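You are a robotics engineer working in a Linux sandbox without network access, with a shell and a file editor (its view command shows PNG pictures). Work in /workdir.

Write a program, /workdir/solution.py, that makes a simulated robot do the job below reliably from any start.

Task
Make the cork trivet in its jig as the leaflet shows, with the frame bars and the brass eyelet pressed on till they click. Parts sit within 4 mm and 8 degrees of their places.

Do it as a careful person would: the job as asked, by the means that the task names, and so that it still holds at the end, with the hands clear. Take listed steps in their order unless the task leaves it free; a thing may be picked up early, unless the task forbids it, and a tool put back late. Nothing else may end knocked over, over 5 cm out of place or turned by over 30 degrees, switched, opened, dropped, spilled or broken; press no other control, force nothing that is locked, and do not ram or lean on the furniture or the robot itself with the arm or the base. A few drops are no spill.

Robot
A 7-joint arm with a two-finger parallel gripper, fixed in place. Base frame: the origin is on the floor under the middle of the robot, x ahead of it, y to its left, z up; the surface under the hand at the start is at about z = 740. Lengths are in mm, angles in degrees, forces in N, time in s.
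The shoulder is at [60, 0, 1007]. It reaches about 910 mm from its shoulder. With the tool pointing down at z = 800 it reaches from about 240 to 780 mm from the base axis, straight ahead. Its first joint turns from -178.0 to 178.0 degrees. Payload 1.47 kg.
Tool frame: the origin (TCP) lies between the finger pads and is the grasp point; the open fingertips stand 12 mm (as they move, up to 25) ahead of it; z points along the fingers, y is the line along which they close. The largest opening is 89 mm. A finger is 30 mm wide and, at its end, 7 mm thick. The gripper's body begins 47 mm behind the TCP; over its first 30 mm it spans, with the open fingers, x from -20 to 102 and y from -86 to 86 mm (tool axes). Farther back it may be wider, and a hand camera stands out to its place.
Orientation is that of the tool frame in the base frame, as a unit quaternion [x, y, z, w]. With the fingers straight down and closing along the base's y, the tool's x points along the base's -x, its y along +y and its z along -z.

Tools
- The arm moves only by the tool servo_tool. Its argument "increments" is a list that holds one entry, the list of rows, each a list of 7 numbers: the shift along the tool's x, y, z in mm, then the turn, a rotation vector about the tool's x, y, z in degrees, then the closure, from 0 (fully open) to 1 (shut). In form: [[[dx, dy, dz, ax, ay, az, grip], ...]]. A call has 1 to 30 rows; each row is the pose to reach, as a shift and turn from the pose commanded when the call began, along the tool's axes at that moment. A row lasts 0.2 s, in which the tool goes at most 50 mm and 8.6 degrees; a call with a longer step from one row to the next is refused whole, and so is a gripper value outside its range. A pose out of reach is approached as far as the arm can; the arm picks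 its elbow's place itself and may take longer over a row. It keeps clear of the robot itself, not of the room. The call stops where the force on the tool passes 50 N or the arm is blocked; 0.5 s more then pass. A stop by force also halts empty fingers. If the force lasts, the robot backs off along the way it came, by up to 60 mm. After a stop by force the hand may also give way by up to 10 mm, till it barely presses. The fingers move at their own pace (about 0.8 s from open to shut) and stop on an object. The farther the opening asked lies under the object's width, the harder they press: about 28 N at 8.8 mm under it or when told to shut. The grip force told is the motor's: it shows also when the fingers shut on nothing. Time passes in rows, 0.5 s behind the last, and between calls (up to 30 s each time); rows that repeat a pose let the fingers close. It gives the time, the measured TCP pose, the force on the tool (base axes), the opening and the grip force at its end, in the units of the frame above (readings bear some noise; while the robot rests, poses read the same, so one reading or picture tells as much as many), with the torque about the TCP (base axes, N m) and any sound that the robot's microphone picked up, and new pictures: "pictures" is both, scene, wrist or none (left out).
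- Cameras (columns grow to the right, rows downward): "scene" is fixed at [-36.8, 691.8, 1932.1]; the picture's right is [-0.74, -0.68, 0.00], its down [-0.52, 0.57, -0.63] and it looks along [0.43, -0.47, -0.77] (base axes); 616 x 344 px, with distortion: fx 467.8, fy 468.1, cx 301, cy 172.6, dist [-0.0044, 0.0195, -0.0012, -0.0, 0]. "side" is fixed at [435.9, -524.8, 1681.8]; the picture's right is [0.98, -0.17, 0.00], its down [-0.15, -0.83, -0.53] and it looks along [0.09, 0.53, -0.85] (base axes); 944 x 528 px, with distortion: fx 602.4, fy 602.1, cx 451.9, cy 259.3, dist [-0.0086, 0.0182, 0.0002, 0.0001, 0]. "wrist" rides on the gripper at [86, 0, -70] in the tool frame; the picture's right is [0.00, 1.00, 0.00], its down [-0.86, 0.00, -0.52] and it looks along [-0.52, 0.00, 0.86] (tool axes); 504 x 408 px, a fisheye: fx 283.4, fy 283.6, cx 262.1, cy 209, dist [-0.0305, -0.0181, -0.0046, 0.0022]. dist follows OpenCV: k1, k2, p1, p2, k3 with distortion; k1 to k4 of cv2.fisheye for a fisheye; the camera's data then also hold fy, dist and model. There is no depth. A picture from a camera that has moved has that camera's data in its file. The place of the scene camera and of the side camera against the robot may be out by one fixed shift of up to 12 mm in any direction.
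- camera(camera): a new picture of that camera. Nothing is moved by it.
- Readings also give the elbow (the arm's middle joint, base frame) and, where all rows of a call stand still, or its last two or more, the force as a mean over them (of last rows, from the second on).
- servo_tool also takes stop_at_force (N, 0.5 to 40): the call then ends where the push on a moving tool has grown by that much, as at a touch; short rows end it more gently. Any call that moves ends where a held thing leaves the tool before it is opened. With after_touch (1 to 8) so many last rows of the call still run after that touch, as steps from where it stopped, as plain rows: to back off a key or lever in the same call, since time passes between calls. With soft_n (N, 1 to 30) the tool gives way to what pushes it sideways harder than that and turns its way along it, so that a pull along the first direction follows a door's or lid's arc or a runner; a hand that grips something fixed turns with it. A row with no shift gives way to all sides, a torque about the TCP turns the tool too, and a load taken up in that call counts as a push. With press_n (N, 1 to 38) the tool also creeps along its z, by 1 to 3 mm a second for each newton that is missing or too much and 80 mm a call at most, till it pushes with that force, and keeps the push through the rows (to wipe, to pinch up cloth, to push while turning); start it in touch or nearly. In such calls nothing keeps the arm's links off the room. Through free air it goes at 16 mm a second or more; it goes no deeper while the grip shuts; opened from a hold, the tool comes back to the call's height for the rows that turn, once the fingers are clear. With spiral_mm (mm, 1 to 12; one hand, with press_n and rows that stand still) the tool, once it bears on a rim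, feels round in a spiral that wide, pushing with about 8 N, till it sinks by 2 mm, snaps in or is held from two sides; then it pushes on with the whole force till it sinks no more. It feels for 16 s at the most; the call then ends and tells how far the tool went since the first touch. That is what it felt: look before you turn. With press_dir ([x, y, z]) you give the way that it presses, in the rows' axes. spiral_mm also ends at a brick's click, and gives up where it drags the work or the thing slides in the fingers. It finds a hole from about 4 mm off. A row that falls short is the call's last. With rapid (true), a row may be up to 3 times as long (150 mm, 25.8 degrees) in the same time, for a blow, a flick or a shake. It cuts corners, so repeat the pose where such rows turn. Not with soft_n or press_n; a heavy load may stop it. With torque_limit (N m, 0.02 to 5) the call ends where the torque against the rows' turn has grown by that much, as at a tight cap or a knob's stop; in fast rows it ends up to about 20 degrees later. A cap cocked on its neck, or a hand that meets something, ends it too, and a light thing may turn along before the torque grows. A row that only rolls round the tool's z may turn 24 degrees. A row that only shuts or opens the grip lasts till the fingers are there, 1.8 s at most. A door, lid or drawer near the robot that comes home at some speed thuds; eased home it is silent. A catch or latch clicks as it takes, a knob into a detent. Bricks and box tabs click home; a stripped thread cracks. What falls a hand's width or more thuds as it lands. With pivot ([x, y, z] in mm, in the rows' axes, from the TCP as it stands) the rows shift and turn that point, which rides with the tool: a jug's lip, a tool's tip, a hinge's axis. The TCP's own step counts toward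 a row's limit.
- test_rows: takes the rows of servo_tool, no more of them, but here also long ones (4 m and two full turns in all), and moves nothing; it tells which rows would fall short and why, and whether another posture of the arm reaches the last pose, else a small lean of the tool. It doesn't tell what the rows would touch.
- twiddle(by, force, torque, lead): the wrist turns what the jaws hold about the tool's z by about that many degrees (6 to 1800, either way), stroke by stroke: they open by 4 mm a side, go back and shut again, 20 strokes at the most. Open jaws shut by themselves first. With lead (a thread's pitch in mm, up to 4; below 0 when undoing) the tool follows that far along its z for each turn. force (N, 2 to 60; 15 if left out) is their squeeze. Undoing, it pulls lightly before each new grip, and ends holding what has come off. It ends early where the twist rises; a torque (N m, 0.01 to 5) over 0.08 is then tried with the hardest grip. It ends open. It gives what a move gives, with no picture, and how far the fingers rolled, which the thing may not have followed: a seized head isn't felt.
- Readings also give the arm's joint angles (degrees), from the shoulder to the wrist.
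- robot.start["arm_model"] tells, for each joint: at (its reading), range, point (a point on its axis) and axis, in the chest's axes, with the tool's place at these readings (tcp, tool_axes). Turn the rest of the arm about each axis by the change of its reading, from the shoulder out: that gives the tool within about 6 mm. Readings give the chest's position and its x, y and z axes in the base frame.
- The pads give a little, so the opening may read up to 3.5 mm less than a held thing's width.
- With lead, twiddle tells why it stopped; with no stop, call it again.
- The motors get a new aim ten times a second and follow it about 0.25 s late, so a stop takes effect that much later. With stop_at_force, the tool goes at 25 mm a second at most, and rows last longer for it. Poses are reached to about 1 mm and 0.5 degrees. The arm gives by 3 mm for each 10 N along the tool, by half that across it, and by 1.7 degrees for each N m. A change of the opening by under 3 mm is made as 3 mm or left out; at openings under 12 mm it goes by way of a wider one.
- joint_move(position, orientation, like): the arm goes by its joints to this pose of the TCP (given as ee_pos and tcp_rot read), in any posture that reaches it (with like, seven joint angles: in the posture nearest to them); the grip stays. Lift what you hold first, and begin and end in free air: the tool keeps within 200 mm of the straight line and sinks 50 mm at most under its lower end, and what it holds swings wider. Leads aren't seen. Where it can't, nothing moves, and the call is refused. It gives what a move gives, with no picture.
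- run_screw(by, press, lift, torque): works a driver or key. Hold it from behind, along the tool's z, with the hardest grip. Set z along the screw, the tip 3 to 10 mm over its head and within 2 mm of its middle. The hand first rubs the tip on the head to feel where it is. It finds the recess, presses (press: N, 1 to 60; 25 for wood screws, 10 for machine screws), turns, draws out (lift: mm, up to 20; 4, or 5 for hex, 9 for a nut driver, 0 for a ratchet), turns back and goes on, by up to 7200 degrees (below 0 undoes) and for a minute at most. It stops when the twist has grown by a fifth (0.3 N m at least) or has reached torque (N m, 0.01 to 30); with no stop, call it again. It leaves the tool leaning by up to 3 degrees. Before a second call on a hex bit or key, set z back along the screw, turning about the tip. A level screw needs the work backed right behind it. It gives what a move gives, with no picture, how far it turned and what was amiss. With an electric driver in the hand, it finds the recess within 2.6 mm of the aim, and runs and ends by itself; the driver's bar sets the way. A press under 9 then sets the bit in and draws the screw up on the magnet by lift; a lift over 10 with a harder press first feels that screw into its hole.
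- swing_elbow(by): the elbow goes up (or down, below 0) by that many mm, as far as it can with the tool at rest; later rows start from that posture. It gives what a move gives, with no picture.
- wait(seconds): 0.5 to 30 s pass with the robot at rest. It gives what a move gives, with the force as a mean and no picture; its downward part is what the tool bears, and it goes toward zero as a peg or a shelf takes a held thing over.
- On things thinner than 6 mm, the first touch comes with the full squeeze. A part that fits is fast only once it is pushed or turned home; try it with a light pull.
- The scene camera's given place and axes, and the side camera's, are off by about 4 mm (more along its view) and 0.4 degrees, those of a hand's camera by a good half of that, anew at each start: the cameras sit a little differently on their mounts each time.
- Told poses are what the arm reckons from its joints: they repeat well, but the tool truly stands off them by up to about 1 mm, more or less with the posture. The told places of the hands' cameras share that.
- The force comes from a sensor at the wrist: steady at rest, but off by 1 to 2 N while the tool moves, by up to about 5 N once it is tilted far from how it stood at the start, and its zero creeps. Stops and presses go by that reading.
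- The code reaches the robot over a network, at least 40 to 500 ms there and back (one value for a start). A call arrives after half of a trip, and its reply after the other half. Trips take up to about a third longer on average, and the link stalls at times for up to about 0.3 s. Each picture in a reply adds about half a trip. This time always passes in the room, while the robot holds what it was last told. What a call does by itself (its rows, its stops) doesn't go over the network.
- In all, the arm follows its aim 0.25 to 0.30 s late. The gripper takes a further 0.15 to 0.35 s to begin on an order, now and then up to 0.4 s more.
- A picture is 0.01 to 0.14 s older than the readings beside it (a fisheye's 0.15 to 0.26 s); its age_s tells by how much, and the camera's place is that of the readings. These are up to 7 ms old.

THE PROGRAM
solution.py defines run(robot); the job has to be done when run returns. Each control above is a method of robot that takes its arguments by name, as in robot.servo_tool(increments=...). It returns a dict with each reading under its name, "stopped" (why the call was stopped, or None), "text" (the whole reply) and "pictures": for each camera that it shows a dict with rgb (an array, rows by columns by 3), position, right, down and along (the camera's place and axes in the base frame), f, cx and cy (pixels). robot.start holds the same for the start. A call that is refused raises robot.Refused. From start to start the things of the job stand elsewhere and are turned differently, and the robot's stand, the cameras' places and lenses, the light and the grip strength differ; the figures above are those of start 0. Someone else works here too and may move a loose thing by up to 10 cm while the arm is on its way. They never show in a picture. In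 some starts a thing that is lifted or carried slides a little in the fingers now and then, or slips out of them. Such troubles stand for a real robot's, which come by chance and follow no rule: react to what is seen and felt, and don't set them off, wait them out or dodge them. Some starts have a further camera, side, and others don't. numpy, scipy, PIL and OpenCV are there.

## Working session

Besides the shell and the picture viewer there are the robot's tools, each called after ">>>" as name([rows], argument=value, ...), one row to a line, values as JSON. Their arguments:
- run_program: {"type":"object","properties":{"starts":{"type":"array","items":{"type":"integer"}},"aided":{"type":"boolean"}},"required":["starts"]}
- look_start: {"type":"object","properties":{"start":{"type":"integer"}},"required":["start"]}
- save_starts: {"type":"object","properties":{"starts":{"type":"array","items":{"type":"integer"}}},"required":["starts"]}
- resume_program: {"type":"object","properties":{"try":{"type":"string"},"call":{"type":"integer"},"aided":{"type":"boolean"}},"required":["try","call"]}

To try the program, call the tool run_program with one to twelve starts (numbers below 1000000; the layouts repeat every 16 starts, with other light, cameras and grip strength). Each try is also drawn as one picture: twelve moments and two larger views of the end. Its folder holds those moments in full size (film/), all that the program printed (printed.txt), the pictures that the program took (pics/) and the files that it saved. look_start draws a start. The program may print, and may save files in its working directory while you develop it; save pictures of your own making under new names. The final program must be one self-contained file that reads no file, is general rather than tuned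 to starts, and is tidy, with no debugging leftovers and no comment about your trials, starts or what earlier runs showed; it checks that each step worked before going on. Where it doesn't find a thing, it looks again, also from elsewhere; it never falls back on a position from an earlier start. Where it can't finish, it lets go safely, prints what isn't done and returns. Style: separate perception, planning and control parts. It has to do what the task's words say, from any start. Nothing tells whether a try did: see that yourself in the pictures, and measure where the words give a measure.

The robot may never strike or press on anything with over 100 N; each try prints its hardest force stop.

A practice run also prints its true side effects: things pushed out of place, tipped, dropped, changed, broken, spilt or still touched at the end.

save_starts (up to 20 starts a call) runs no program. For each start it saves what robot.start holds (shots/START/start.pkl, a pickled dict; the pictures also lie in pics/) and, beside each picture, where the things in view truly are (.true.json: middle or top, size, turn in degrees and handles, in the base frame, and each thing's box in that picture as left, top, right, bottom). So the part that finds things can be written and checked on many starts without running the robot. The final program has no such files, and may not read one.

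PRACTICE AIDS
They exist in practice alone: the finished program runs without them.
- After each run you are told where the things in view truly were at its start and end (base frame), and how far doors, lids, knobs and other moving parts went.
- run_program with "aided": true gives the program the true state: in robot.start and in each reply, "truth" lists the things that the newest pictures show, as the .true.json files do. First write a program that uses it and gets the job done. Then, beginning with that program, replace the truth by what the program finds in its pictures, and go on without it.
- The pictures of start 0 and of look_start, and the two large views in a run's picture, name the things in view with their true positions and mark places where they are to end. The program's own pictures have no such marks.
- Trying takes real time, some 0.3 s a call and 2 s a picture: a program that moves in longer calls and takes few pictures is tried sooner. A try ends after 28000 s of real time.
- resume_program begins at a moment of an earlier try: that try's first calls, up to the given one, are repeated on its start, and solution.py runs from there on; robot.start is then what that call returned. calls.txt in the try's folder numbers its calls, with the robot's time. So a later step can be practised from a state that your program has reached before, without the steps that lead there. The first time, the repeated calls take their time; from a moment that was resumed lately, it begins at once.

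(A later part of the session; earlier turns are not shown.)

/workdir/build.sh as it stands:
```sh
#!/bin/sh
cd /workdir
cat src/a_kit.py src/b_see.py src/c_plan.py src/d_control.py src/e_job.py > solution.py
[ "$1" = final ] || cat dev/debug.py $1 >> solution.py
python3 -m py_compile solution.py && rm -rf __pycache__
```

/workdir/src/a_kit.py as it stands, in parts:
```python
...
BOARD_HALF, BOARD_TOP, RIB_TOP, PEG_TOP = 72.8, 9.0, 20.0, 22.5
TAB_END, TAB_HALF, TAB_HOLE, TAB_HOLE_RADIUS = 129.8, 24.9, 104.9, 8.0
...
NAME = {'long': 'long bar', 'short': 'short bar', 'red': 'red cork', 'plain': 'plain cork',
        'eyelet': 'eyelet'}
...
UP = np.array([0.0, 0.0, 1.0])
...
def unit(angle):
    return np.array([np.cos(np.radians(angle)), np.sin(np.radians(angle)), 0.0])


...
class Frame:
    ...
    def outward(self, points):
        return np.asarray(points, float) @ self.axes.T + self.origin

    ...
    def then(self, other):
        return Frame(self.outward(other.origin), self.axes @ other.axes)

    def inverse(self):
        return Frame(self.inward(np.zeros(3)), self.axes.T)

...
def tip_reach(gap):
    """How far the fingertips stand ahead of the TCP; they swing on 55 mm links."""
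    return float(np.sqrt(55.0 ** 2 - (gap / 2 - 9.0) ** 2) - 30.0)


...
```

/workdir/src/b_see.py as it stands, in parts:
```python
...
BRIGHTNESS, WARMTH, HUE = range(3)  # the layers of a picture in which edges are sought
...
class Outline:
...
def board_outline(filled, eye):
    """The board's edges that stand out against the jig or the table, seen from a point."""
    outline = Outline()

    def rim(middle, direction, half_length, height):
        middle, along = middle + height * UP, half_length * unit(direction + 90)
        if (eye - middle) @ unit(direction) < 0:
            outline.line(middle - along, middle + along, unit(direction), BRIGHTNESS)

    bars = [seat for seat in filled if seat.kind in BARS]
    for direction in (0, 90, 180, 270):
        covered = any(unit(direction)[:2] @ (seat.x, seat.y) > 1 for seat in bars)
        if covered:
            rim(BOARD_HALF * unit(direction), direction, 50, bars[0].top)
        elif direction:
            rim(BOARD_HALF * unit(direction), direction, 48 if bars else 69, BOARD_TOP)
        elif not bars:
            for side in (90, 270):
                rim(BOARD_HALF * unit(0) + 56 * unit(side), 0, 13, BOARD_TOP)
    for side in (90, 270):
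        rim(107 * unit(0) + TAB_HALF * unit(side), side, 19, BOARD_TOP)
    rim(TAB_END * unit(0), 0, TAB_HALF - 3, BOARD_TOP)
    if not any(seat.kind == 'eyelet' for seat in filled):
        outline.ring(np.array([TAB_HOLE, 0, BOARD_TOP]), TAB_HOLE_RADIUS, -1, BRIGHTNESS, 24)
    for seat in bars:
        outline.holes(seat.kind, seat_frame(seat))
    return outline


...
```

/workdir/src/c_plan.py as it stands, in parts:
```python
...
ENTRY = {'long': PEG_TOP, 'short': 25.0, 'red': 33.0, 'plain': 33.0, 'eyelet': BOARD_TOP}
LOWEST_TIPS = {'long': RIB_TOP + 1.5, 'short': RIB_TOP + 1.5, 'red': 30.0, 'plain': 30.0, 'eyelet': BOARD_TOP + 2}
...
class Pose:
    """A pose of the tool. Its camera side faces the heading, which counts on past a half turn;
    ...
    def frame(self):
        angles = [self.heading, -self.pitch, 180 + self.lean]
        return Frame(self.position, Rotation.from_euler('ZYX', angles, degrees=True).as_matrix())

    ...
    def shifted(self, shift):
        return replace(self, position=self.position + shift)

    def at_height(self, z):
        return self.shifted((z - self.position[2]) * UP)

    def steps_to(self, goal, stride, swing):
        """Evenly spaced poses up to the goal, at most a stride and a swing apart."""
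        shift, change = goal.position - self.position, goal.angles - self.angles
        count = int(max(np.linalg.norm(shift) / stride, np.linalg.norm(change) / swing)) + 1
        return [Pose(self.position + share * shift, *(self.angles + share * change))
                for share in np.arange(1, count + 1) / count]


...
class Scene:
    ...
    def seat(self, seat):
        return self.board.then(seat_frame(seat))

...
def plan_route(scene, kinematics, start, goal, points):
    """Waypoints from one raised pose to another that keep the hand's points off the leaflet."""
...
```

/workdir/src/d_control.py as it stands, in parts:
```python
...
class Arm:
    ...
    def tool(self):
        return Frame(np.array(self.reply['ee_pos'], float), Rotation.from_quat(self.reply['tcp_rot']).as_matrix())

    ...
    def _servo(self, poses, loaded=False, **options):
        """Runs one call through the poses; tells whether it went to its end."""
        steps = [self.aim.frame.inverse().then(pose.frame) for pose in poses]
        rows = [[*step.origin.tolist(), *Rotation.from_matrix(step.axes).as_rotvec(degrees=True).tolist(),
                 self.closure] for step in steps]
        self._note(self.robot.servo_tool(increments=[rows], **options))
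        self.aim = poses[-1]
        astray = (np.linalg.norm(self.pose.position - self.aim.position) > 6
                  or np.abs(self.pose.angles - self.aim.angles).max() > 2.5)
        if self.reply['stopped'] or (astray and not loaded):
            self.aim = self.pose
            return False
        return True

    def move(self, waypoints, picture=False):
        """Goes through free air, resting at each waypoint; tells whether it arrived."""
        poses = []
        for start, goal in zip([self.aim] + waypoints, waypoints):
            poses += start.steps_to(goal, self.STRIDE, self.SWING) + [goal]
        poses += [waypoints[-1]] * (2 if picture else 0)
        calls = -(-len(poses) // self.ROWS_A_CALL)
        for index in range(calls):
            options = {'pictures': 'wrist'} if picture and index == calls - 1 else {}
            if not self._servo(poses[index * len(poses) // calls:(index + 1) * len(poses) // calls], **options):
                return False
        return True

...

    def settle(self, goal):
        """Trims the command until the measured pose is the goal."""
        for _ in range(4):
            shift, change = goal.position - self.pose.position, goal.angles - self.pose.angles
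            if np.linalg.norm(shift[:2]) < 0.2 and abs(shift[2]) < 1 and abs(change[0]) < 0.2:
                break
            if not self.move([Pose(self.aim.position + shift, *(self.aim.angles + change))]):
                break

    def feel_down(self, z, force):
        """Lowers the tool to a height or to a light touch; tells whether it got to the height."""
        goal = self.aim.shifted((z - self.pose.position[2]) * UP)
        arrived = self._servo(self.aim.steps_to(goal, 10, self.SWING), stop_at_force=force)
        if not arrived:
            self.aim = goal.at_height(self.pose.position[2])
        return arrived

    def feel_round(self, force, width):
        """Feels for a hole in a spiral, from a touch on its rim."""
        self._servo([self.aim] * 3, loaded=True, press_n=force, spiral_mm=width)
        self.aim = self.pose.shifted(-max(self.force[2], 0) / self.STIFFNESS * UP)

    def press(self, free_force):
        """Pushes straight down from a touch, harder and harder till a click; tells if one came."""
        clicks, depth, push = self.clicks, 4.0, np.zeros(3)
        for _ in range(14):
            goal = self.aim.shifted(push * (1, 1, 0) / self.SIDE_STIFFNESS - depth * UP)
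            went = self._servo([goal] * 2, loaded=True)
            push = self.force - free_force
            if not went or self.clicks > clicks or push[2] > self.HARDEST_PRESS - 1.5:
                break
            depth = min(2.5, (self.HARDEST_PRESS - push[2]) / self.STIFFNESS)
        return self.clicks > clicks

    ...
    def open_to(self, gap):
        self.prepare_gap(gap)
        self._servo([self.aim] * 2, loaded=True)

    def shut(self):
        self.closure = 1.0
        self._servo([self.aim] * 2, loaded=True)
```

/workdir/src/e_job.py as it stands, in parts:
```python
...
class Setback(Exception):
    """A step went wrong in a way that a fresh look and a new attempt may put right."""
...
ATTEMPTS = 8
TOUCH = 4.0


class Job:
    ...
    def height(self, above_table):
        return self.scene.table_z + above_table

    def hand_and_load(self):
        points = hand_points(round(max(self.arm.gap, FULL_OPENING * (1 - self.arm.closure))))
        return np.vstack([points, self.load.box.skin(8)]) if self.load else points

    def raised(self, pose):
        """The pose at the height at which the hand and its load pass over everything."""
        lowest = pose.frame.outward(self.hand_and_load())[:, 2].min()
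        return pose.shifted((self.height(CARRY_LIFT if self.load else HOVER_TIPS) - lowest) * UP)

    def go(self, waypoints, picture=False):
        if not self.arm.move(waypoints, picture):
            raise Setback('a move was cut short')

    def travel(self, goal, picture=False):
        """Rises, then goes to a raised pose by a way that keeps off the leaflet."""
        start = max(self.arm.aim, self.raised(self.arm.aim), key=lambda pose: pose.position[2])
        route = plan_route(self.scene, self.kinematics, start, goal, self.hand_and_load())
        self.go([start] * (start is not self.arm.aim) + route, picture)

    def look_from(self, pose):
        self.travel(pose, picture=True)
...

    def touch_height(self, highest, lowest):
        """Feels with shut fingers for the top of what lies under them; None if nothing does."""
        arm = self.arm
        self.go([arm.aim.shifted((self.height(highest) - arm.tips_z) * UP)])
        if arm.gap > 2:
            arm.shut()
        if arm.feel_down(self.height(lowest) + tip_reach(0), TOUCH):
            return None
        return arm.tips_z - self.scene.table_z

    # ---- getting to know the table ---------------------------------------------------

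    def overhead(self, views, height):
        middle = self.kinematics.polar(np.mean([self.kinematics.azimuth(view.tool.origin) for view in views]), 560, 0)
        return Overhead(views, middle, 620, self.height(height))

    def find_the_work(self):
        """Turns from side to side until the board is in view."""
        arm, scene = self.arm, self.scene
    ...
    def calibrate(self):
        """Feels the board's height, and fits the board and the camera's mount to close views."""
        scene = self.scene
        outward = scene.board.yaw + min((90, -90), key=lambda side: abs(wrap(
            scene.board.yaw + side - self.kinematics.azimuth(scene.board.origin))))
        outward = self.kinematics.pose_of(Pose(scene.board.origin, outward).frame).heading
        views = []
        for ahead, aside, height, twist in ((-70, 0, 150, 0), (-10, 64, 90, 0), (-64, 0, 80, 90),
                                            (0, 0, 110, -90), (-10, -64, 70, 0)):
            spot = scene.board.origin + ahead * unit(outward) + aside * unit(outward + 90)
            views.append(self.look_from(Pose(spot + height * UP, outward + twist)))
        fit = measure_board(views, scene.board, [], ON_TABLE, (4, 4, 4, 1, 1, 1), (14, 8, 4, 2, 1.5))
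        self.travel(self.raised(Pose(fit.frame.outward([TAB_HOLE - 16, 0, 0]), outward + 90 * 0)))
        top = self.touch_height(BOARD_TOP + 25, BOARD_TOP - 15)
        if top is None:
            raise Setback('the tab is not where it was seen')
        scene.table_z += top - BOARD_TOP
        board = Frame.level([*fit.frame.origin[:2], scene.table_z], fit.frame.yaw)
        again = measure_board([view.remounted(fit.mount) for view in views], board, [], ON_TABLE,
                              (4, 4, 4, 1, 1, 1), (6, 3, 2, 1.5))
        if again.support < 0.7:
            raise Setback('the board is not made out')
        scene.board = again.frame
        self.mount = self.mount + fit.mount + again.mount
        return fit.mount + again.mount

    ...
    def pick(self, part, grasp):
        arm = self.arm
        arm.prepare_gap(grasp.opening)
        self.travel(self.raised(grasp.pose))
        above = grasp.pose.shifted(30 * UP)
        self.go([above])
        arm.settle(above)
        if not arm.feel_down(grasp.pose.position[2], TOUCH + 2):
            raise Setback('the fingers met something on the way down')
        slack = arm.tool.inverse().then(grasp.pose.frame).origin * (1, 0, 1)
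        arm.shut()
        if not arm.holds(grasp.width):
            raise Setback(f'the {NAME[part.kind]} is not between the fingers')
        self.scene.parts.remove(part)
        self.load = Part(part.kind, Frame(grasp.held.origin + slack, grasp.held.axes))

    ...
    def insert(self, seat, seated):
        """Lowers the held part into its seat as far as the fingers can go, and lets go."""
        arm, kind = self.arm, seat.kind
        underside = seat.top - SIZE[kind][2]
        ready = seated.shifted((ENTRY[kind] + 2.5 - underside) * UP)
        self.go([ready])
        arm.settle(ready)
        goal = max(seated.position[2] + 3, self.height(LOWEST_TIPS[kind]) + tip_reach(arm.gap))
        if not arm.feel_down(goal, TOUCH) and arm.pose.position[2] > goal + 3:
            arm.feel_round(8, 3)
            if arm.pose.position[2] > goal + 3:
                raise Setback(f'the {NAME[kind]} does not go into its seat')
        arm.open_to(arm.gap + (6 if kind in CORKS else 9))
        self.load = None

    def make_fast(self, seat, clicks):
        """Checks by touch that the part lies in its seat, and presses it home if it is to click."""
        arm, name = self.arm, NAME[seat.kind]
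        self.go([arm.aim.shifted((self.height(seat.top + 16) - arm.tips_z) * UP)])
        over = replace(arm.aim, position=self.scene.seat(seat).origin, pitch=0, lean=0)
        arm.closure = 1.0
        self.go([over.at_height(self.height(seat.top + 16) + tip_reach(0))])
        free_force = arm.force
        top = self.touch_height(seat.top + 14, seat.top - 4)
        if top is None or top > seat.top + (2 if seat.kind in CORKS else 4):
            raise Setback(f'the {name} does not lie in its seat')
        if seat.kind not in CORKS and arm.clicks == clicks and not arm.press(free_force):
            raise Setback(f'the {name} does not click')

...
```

```bash
cd /workdir; python3 - <<'E'
import re
def sub(p,a,b,n=1):
    s=open(p).read(); assert a in s,(p,a); open(p,'w').write(s.replace(a,b))
def cut(p,a,b,new):
    s=open(p).read(); i=s.index(a); j=s.index(b,i); open(p,'w').write(s[:i]+new+s[j:])
C='src/d_control.py'; J='src/e_job.py'; S='src/b_see.py'
cut(C,'    def settle(','    def feel_down(','')
cut(C,'    def feel_round(','    def press(','''    def rub_to(self, spot):
        """Slides sideways to a spot while bearing lightly on what the tool has touched."""
        self._servo([replace(self.aim, position=np.r_[spot[:2], self.aim.position[2] - 2.5])] * 2, loaded=True)

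''')
sub(C,'''                return False
        return True

    def take_posture''','''                return False
        # A stop leaves the commanded pose a little uncertain; resting poses scatter round it.
        aim, pose = self.aim, self.pose
        self.aim = Pose(0.8 * aim.position + 0.2 * pose.position, *(0.8 * aim.angles + 0.2 * pose.angles))
        return True

    def take_posture''')
sub(C,"goal = self.aim.shifted((z - self.pose.position[2]) * UP)\n","goal = self.aim.at_height(z)\n")
sub(C,"self._servo(self.aim.steps_to(goal, 10, self.SWING), stop_at_force=force)","self._servo(self.aim.steps_to(goal, 10, self.SWING), loaded=True, stop_at_force=force)")
sub(J,'''    def travel(self, goal, picture=False):
        """Rises, then goes to a raised pose by a way that keeps off the leaflet."""
        start = max(self.arm.aim, self.raised(self.arm.aim), key=lambda pose: pose.position[2])
        route = plan_route(self.scene, self.kinematics, start, goal, self.hand_and_load())
        self.go([start] * (start is not self.arm.aim) + route, picture)
''','''    def travel(self, goal, picture=False):
        """Rises, goes by a way that keeps off the leaflet, and comes down to a pose."""
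        start, end = (pose.at_height(max(pose.position[2], self.raised(pose).position[2]))
                      for pose in (self.arm.aim, goal))
        route = plan_route(self.scene, self.kinematics, start, end, self.hand_and_load())
        self.go([start] + route + [goal], picture)
''')
sub(C,'''            poses += start.steps_to(goal, self.STRIDE, self.SWING) + [goal]
        poses += [waypoints[-1]] * (2 if picture else 0)''','''            if np.linalg.norm(goal.position - start.position) + np.abs(goal.angles - start.angles).max() > 2:
                poses += start.steps_to(goal, self.STRIDE, self.SWING) + [goal]
        poses += [waypoints[-1]] * (2 if picture else 1)''')
cut(J,'    def touch_height(','    # ---- getting to know','''    def touch_height(self, spot, highest, lowest):
        """Feels with shut fingers for the height of what is at a spot; None if nothing is."""
        arm = self.arm
        z = self.height(highest) + tip_reach(0)
        self.go([arm.aim.at_height(z), Pose(np.r_[spot[:2], z], arm.aim.heading)])
        arm.shut()
        if arm.gap > 3:
            raise Setback('something stands between the fingers')
        if arm.feel_down(self.height(lowest) + tip_reach(0), TOUCH):
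            return None
        return arm.tips_z - self.scene.table_z

''')
sub(J,'''        self.travel(self.raised(Pose(fit.frame.outward([TAB_HOLE - 16, 0, 0]), outward + 90 * 0)))
        top = self.touch_height(BOARD_TOP + 25, BOARD_TOP - 15)''','''        tab = fit.frame.outward([TAB_HOLE - 16, 0, 0])
        self.travel(self.raised(Pose(tab, outward)))
        top = self.touch_height(tab, BOARD_TOP + 25, BOARD_TOP - 15)''')
sub(J,'''        self.travel(self.raised(grasp.pose))
        above = grasp.pose.shifted(30 * UP)
        self.go([above])
        arm.settle(above)
''','''        self.travel(grasp.pose.shifted(32 * UP))
''')
sub(J,'''        slack = arm.tool.inverse().then(grasp.pose.frame).origin * (1, 0, 1)
        arm.shut()
''','''        arm.shut()
        slack = arm.tool.inverse().then(grasp.pose.frame).origin * (1, 0, 1)
''')
cut(J,'        ready = seated.shifted','        arm.open_to(arm.gap + (6','''        self.go([seated.shifted((ENTRY[kind] + 4 - underside) * UP)])
        goal = max(seated.position[2] + 3, self.height(LOWEST_TIPS[kind]) + tip_reach(arm.gap))
        along, across = seated.frame.axes.T[:2]
        for ahead, aside in SEARCH:
            if arm.feel_down(goal, 2 * TOUCH) or arm.pose.position[2] < goal + 3:
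                break
            arm.rub_to(seated.position + ahead * along + aside * across)
        else:
            raise Setback(f'the {NAME[kind]} does not go into its seat')
''')
cut(J,'        self.go([arm.aim.shifted((self.height(seat.top + 16)','        if top is None or top','''        top = self.touch_height(self.scene.seat(seat).origin, seat.top + 16, seat.top - 4)
''')
sub(J,'arm.press(free_force)','arm.press()')
sub(C,'def press(self, free_force):','def press(self):')
sub(C,'clicks, depth, push = self.clicks, 4.0, np.zeros(3)','clicks, free_force, depth, push = self.clicks, self.force, 5.0, np.zeros(3)')
sub(J,'TOUCH = 4.0','''TOUCH = 4.0
# Where a part is rubbed to, ahead and aside, when it rests on the rim of its seat.
SEARCH = ((1.3, 0), (-1.3, 0), (0, 1.6), (0, -1.6), (2.4, 0), (-2.4, 0), (-1.5, 2), (2, 2), (2, -2), (-2, -2), (0, 0))''')
sub(S,'''    def rim(middle, direction, half_length, height):''','''    def rim(middle, direction, half_length, height, layer=BRIGHTNESS):''')
sub(S,"unit(direction), BRIGHTNESS)","unit(direction), layer)")
sub(S,"direction, 50, bars[0].top)","direction, 50, bars[0].top, WARMTH)")
E
cat > dev/lg.sh <<'E'
#!/bin/sh
# usage: lg.sh run [grep pattern]
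grep -E "${2:-.}" /workdir/runs/$1*/log.txt | sed 's/[ ]\+/ /g; s/, /,/g; s/stopped in row \([0-9]*\): the force on the tool changed.*/TOUCH\1/' | cut -c1-${3:-200}
E
chmod +x dev/lg.sh; ./build.sh
```

```text
(no output)
```

>>> run_program(starts=[2])

```text
start 2: the program ran to its end; ended at 429 s after 193 calls; force stops 0; side effects: none; picture: runs/009_start2/film.png
truly, at the start (base frame, mm): red stained cork middle [517.0, -214.0, 752.0], turned -83.0 degrees; red stained cork middle [621.0, -316.0, 752.0], turned -108.0 degrees; red stained cork middle [688.0, -319.0, 752.0], turned -83.0 degrees; red stained cork middle [748.0, -234.0, 752.0], turned -75.0 degrees; plain cork middle [563.0, -382.0, 752.0], turned -83.0 degrees; plain cork middle [486.0, -142.0, 752.0], turned -80.0 degrees; plain cork middle [621.0, -236.0, 752.0], turned -83.0 degrees; plain cork middle [757.0, -327.0, 752.0], turned -92.0 degrees; long frame bar middle [596.0, 108.0, 748.0], turned -7.0 degrees; short frame bar middle [728.0, 232.0, 748.0], turned 73.0 degrees; long frame bar middle [462.0, 377.0, 748.0], turned 25.0 degrees; short frame bar middle [471.0, -1.0, 748.0], turned -34.0 degrees; brass eyelet middle [453.0, 225.0, 748.0], turned 80.0 degrees; trivet board middle [636.0, -46.0, 751.0], turned -88.0 degrees
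truly, at the end (base frame, mm): red stained cork middle [679.0, -44.0, 761.0], turned -89.0 degrees; red stained cork middle [651.0, -45.0, 761.0], turned -88.0 degrees; red stained cork middle [593.0, 10.0, 761.0], turned -89.0 degrees; red stained cork middle [621.0, 10.0, 761.0], turned 92.0 degrees; plain cork middle [609.0, -60.0, 761.0], turned -178.0 degrees; plain cork middle [661.0, 26.0, 761.0], turned 2.0 degrees; plain cork middle [664.0, -2.0, 761.0], turned -179.0 degrees; plain cork middle [606.0, -33.0, 761.0], turned -179.0 degrees; long frame bar middle [700.0, -15.0, 757.0], turned -89.0 degrees; short frame bar middle [637.0, -81.0, 757.0], turned 92.0 degrees; long frame bar middle [572.0, -19.0, 757.0], turned -89.0 degrees; short frame bar middle [634.0, 47.0, 757.0], turned -89.0 degrees; brass eyelet middle [638.0, -122.0, 750.0], turned 34.0 degrees; trivet board middle [636.0, -46.0, 751.0], turned -89.0 degrees
```

```bash
cd /workdir; dev/lg.sh 009 'FIT.*(held|line)|feel_down<(insert|touch|set)|rub|snap|!!!|set_down|Error|File'
```

```text
 18 t 56.9 feel_down<touch_height<calibrate [638.4,-106.7,773.4] [1.8,-0.0,0.0] F [-0.3,-0.2,0.1] g 0.0 J [-3,3,44,-14] TOUCH4
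 FIT measure_part<measure_held long d [-0.25,-0.13,1.12] [0.0,0.08,-0.18] sup 0.84 at [699.4,-16.3,793.7] 91.6 
 FIT measure_board<line_up d [0.06,0.15,0.0] [0.0,0.0,0.1] sup 0.96 at [635.7,-17.9,740.1] -88.4 
 25 t 76.2 feel_down<insert<fill [699.7,-16.0,786.7] [-88.2,-0.2,-0.2] F [-0.4,-0.4,-0.5] g 17.9 J [-16,14,54,79] 
 29 t 82.4 feel_down<touch_height<make_fast [699.7,-16.1,790.7] [-88.2,-0.1,-0.2] F [0.0,-0.2,0.5] g 0.0 J [-16,14,55,79] TOUCH3
 33 t 87.0 press<make_fast<fill [700.4,-16.6,789.4] [-88.4,-0.1,0.2] F [-6.0,0.1,15.5] g 0.0 J [-16,14,54,79] snap 
 FIT measure_part<measure_held long d [0.49,-0.12,0.39] [0.0,0.12,0.0] sup 0.92 at [571.4,-20.4,793.1] -88.4 
 FIT measure_board<line_up d [-0.69,0.12,0.0] [0.0,0.0,-0.25] sup 0.92 at [635.8,-17.2,740.1] -88.6 
 40 t 105.3 feel_down<insert<fill [572.0,-18.8,786.4] [-88.8,-0.0,-0.2] F [-0.4,-0.1,-0.1] g 17.9 J [-16,10,39,80] 
 44 t 111.6 feel_down<touch_height<make_fast [572.1,-18.5,789.8] [-88.9,-0.0,-0.2] F [-0.3,-0.5,-0.1] g 0.0 J [-16,10,39,80] snap TOUCH2
 FIT measure_part<measure_held short d [0.19,0.01,0.14] [0.0,0.08,0.01] sup 0.74 at [633.9,46.8,793.4] 1.4 
 FIT measure_board<line_up d [-0.09,0.77,0.0] [0.0,0.0,0.18] sup 0.91 at [636.5,-17.1,740.1] -88.4 
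 52 t 130.6 feel_down<insert<fill [634.3,46.7,786.6] [1.4,0.2,-0.2] F [-0.3,-0.3,0.2] g 17.9 J [-6,5,44,0] 
 56 t 136.9 feel_down<touch_height<make_fast [634.8,46.4,789.8] [1.4,-0.1,0.1] F [-0.2,-0.2,0.0] g 0.0 J [-6,5,45,0] snap TOUCH2
 FIT measure_part<measure_held short d [-0.52,0.03,0.09] [0.0,0.06,-0.03] sup 0.67 at [638.8,-80.8,793.6] -178.5 
 FIT measure_board<line_up d [0.26,-0.58,0.0] [0.0,0.0,0.11] sup 0.91 at [636.0,-17.3,740.1] -88.3 
 63 t 152.5 feel_down<insert<fill [636.8,-81.0,786.7] [2.1,0.1,-0.0] F [-0.2,-0.3,-0.2] g 17.9 J [-6,5,45,-13] 
 67 t 158.9 feel_down<touch_height<make_fast [637.8,-81.0,790.7] [2.1,0.1,-0.1] F [0.3,-0.5,1.0] g 0.0 J [-6,5,46,-13] TOUCH3
 70 t 162.3 press<make_fast<fill [638.5,-81.2,789.4] [2.1,0.2,-0.1] F [-3.6,0.2,13.8] g 0.0 J [-6,5,46,-13] snap 
 FIT measure_part<measure_held red d [0.0,0.36,0.0] [0.0,0.0,0.0] sup 0.46 at [678.6,-44.1,796.8] 91.6 
 FIT measure_board<line_up d [-0.29,0.29,0.0] [0.0,0.0,-0.02] sup 0.89 at [636.2,-17.0,740.1] -88.3 
 77 t 178.6 feel_down<insert<fill [680.0,-44.0,792.8] [1.6,-0.0,0.0] F [-0.1,0.0,-0.2] g 48.6 J [-5,4,51,-8] 
 81 t 185.1 feel_down<touch_height<make_fast [680.1,-43.9,797.1] [1.7,-0.0,0.0] F [0.3,0.1,0.0] g 0.0 J [-5,4,52,-8] TOUCH2
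 FIT measure_part<measure_held red d [0.0,0.19,0.0] [0.0,0.0,0.0] sup 0.8 at [651.7,-45.0,796.6] 91.5 
 FIT measure_board<line_up d [0.24,0.01,0.0] [0.0,0.0,0.02] sup 0.89 at [636.3,-17.3,740.1] -88.3 
 88 t 202.1 feel_down<insert<fill [651.9,-45.1,792.7] [1.5,-0.1,0.0] F [0.1,-0.1,0.1] g 48.6 J [-4,3,48,-8] 
 92 t 208.7 feel_down<touch_height<make_fast [652.5,-45.3,797.1] [1.7,-0.1,0.0] F [-0.3,-0.2,0.2] g 0.0 J [-4,3,48,-8] TOUCH3
 FIT measure_part<measure_held red d [-0.0,0.19,-0.0] [0.0,0.0,0.0] sup 1.0 at [592.7,9.5,796.5] 91.8 
 FIT measure_board<line_up d [-0.28,0.01,0.0] [0.0,0.0,0.04] sup 0.91 at [636.3,-17.0,740.1] -88.3 
 99 t 226.2 feel_down<insert<fill [594.2,10.1,793.0] [1.8,0.1,0.1] F [-0.1,0.2,-0.2] g 49.0 J [-2,1,41,-2] 
103 t 232.6 feel_down<touch_height<make_fast [593.4,10.2,796.9] [1.8,0.1,0.1] F [-0.2,-0.1,0.6] g 0.0 J [-2,1,41,-2] TOUCH2
108 t 245.3 travel<set_down<take [747.1,-231.9,819.1] [-18.8,4.9,-0.3] F [-0.2,0.0,-0.1] g 23.9 J [-7,6,65,-2] 
109 t 247.0 travel<set_down<take [698.7,-228.9,819.5] [-19.6,5.0,0.2] F [0.1,0.0,0.1] g 23.9 J [-7,6,54,-4] 
110 t 249.7 feel_down<set_down<take [699.0,-228.7,774.0] [-19.6,5.0,0.2] F [-0.6,0.4,1.8] g 23.9 J [-6,7,49,-4] 
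111 t 251.3 open_to<set_down<take [698.9,-228.6,772.5] [-19.6,5.0,0.2] F [-0.1,0.7,0.0] g 38.8 J [-6,7,49,-4] 
112 t 253.2 travel<set_down<take [698.9,-229.1,830.5] [-19.6,-0.2,-0.0] F [-0.2,0.4,0.0] g 38.8 J [-7,6,65,-3] 
 FIT measure_part<measure_held red d [0.0,0.08,0.0] [0.0,0.0,0.0] sup 0.64 at [621.2,11.0,796.9] -88.3 
 FIT measure_board<line_up d [0.06,0.18,0.0] [0.0,0.0,-0.08] sup 0.89 at [636.4,-17.1,740.1] -88.4 
119 t 271.1 feel_down<insert<fill [620.8,11.2,792.6] [1.7,-0.1,-0.2] F [-0.1,0.3,0.0] g 48.6 J [-1,0,44,-1] 
123 t 277.7 feel_down<touch_height<make_fast [621.7,11.1,797.0] [1.7,-0.1,-0.2] F [-0.6,-0.2,0.8] g 0.0 J [-1,0,44,-1] TOUCH2
 FIT measure_part<measure_held plain d [-0.0,0.3,0.0] [0.0,0.0,0.0] sup 0.57 at [663.2,26.3,797.1] -178.5 
 FIT measure_board<line_up d [0.25,-0.38,0.0] [0.0,0.0,-0.06] sup 0.9 at [636.1,-17.3,740.1] -88.4 
130 t 294.7 feel_down<insert<fill [662.9,25.8,792.5] [91.5,-0.0,0.0] F [-0.5,0.0,0.1] g 48.6 J [11,-9,49,-84] 
134 t 301.6 feel_down<touch_height<make_fast [663.5,25.8,796.8] [91.5,-0.0,0.0] F [-0.2,0.1,0.8] g 0.0 J [11,-9,50,-84] TOUCH3
 FIT measure_part<measure_held plain d [0.0,0.11,0.0] [0.0,0.0,0.0] sup 0.66 at [664.5,-1.6,796.9] 1.5 
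 FIT measure_board<line_up d [-0.89,0.54,0.0] [0.0,0.0,-0.39] sup 0.89 at [636.6,-16.4,740.1] -88.8 
141 t 320.1 feel_down<insert<fill [664.9,-1.2,792.6] [-88.5,0.1,0.1] F [-0.2,0.3,0.2] g 48.6 J [-20,17,50,78] 
145 t 326.3 feel_down<touch_height<make_fast [664.6,-0.9,796.9] [-88.5,0.2,-0.0] F [-0.9,0.1,1.2] g 0.0 J [-20,16,51,78] TOUCH2
 FIT measure_part<measure_held plain d [0.0,-1.3,0.0] [0.0,0.0,0.0] sup 0.31 at [608.9,-60.6,797.4] 1.5 
 FIT measure_board<line_up d [0.86,-0.14,0.0] [0.0,0.0,0.32] sup 0.92 at [636.5,-17.3,740.1] -88.5 
152 t 344.9 feel_down<insert<fill [608.8,-59.2,792.9] [-88.5,-0.1,0.1] F [0.2,0.3,0.4] g 48.6 J [-20,14,44,73] 
156 t 351.3 feel_down<touch_height<make_fast [609.4,-60.8,797.0] [-88.5,-0.1,0.1] F [0.0,0.4,0.0] g 0.0 J [-20,14,44,73] TOUCH3
161 t 365.0 travel<set_down<take [752.2,-327.0,816.0] [-25.4,29.9,-0.3] F [0.5,0.9,0.1] g 48.6 J [-5,8,21,-4] 
162 t 366.9 travel<set_down<take [668.3,-292.7,816.4] [-25.4,29.8,-0.3] F [0.3,0.8,-0.2] g 48.6 J [-4,9,8,-7] 
163 t 369.4 feel_down<set_down<take [668.9,-293.0,770.4] [-25.4,29.9,-0.3] F [0.4,0.9,0.2] g 48.6 J [-2,10,3,-8] 
164 t 371.2 open_to<set_down<take [668.8,-293.0,770.4] [-25.4,29.9,-0.3] F [0.5,0.9,0.0] g 62.7 J [-2,10,4,-8] 
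165 t 374.1 travel<set_down<take [668.8,-293.1,826.0] [-25.7,-0.0,0.1] F [-0.1,0.6,-0.1] g 62.7 J [-7,6,64,-3] 
 FIT measure_part<measure_held plain d [0.0,0.21,-0.0] [0.0,0.0,0.0] sup 0.63 at [608.6,-32.4,797.1] 1.8 
 FIT measure_board<line_up d [0.09,-0.3,0.0] [0.0,0.0,-0.05] sup 0.92 at [636.2,-17.4,740.1] -88.5 
172 t 388.3 feel_down<insert<fill [607.9,-33.8,792.3] [-88.2,-0.1,-0.1] F [0.3,0.5,0.4] g 48.6 J [-16,11,43,77] 
176 t 394.8 feel_down<touch_height<make_fast [608.3,-33.2,796.7] [-88.8,0.1,0.1] F [-0.2,0.5,0.7] g 0.0 J [-16,11,43,78] TOUCH2
 FIT measure_part<measure_held eyelet d [0.53,-0.33,0.0] [0.0,0.0,0.0] sup 0.55 at [640.0,-123.0,794.0] 1.6 
 FIT measure_board<line_up d [-0.44,-0.03,0.0] [0.0,0.0,0.09] sup 0.95 at [636.1,-16.9,740.1] -88.4 
183 t 413.3 feel_down<insert<fill [638.5,-121.8,777.8] [-13.4,0.1,-0.1] F [0.4,-0.2,-0.3] g 23.9 J [-8,7,45,-3] 
187 t 419.6 feel_down<touch_height<make_fast [639.4,-122.2,783.8] [-13.4,-0.0,0.0] F [0.6,-0.2,1.7] g 0.0 J [-8,7,46,-3] TOUCH3
192 t 425.2 press<make_fast<fill [639.4,-122.3,782.4] [-13.4,0.3,0.0] F [-4.5,0.8,21.3] g 0.0 J [-8,7,46,-3] snap 
```

View /workdir/runs/009_start2/film.png

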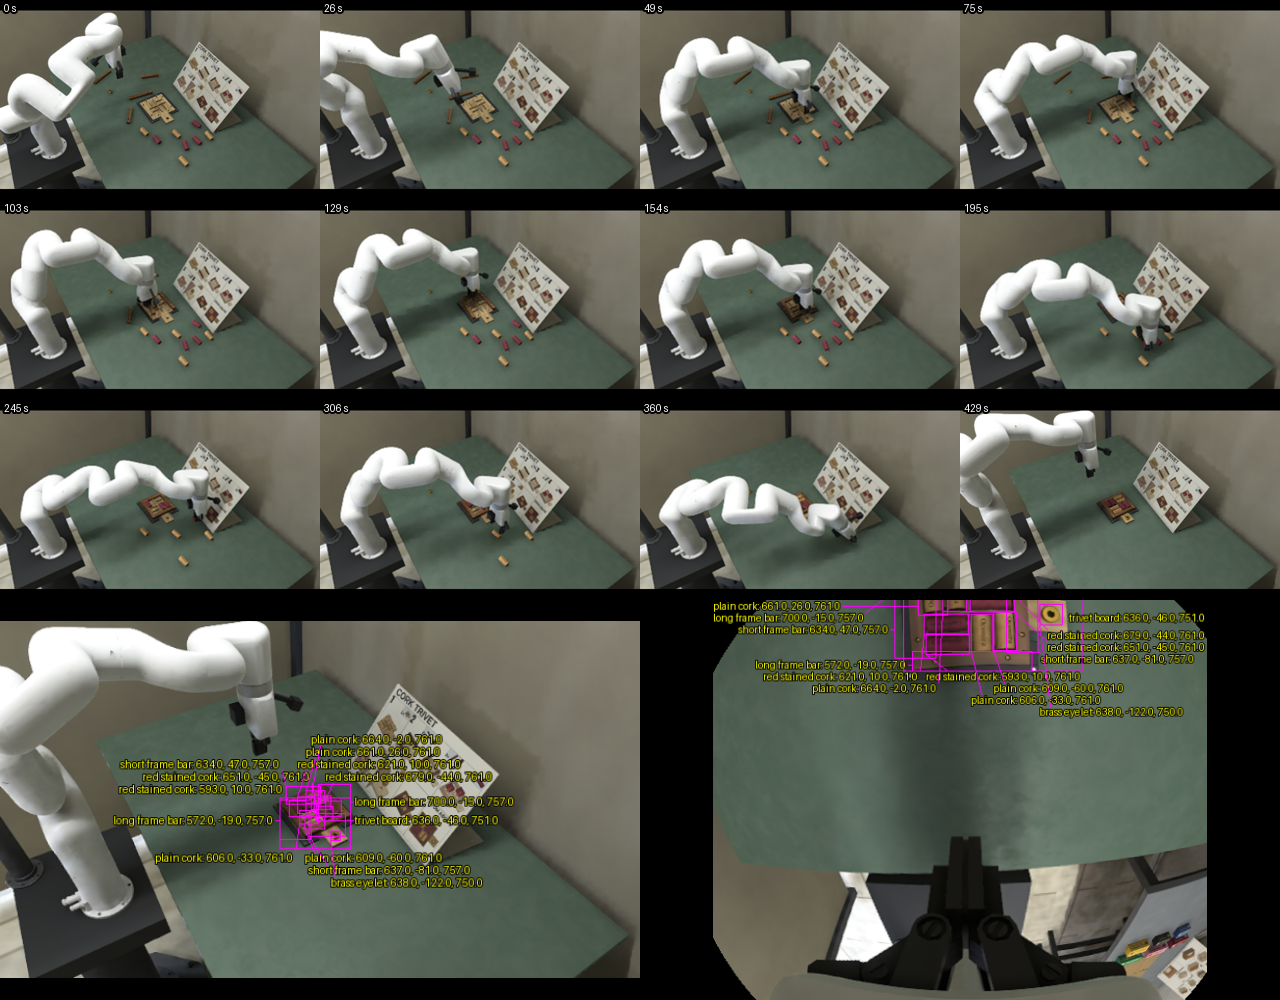

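```bash
cd /workdir; cat > dev/ed.py <<'E'
def sub(p,a,b):
    s=open(p).read(); assert a in s,(p,a); open(p,'w').write(s.replace(a,b))
def cut(p,a,b,new):
    s=open(p).read(); i=s.index(a); j=s.index(b,i+1) if b else len(s); open(p,'w').write(s[:i]+new+s[j:])
K,S,P,C,J=(f'/workdir/src/{n}.py' for n in ('a_kit','b_see','c_plan','d_control','e_job'))
E
python3 - <<'E'
exec(open('/workdir/dev/ed.py').read())
sub(C,"self._servo(self.aim.steps_to(goal, 10, self.SWING), loaded=True, stop_at_force=force)","self._servo(self.aim.steps_to(goal, stride, self.SWING), loaded=True, stop_at_force=force)")
sub(C,"        goal = self.aim.at_height(z)\n","        goal = self.aim.at_height(z)\n        stride = max(2.0, abs(self.aim.position[2] - z) / 12)\n")
E
./build.sh
```

```text
(no output)
```

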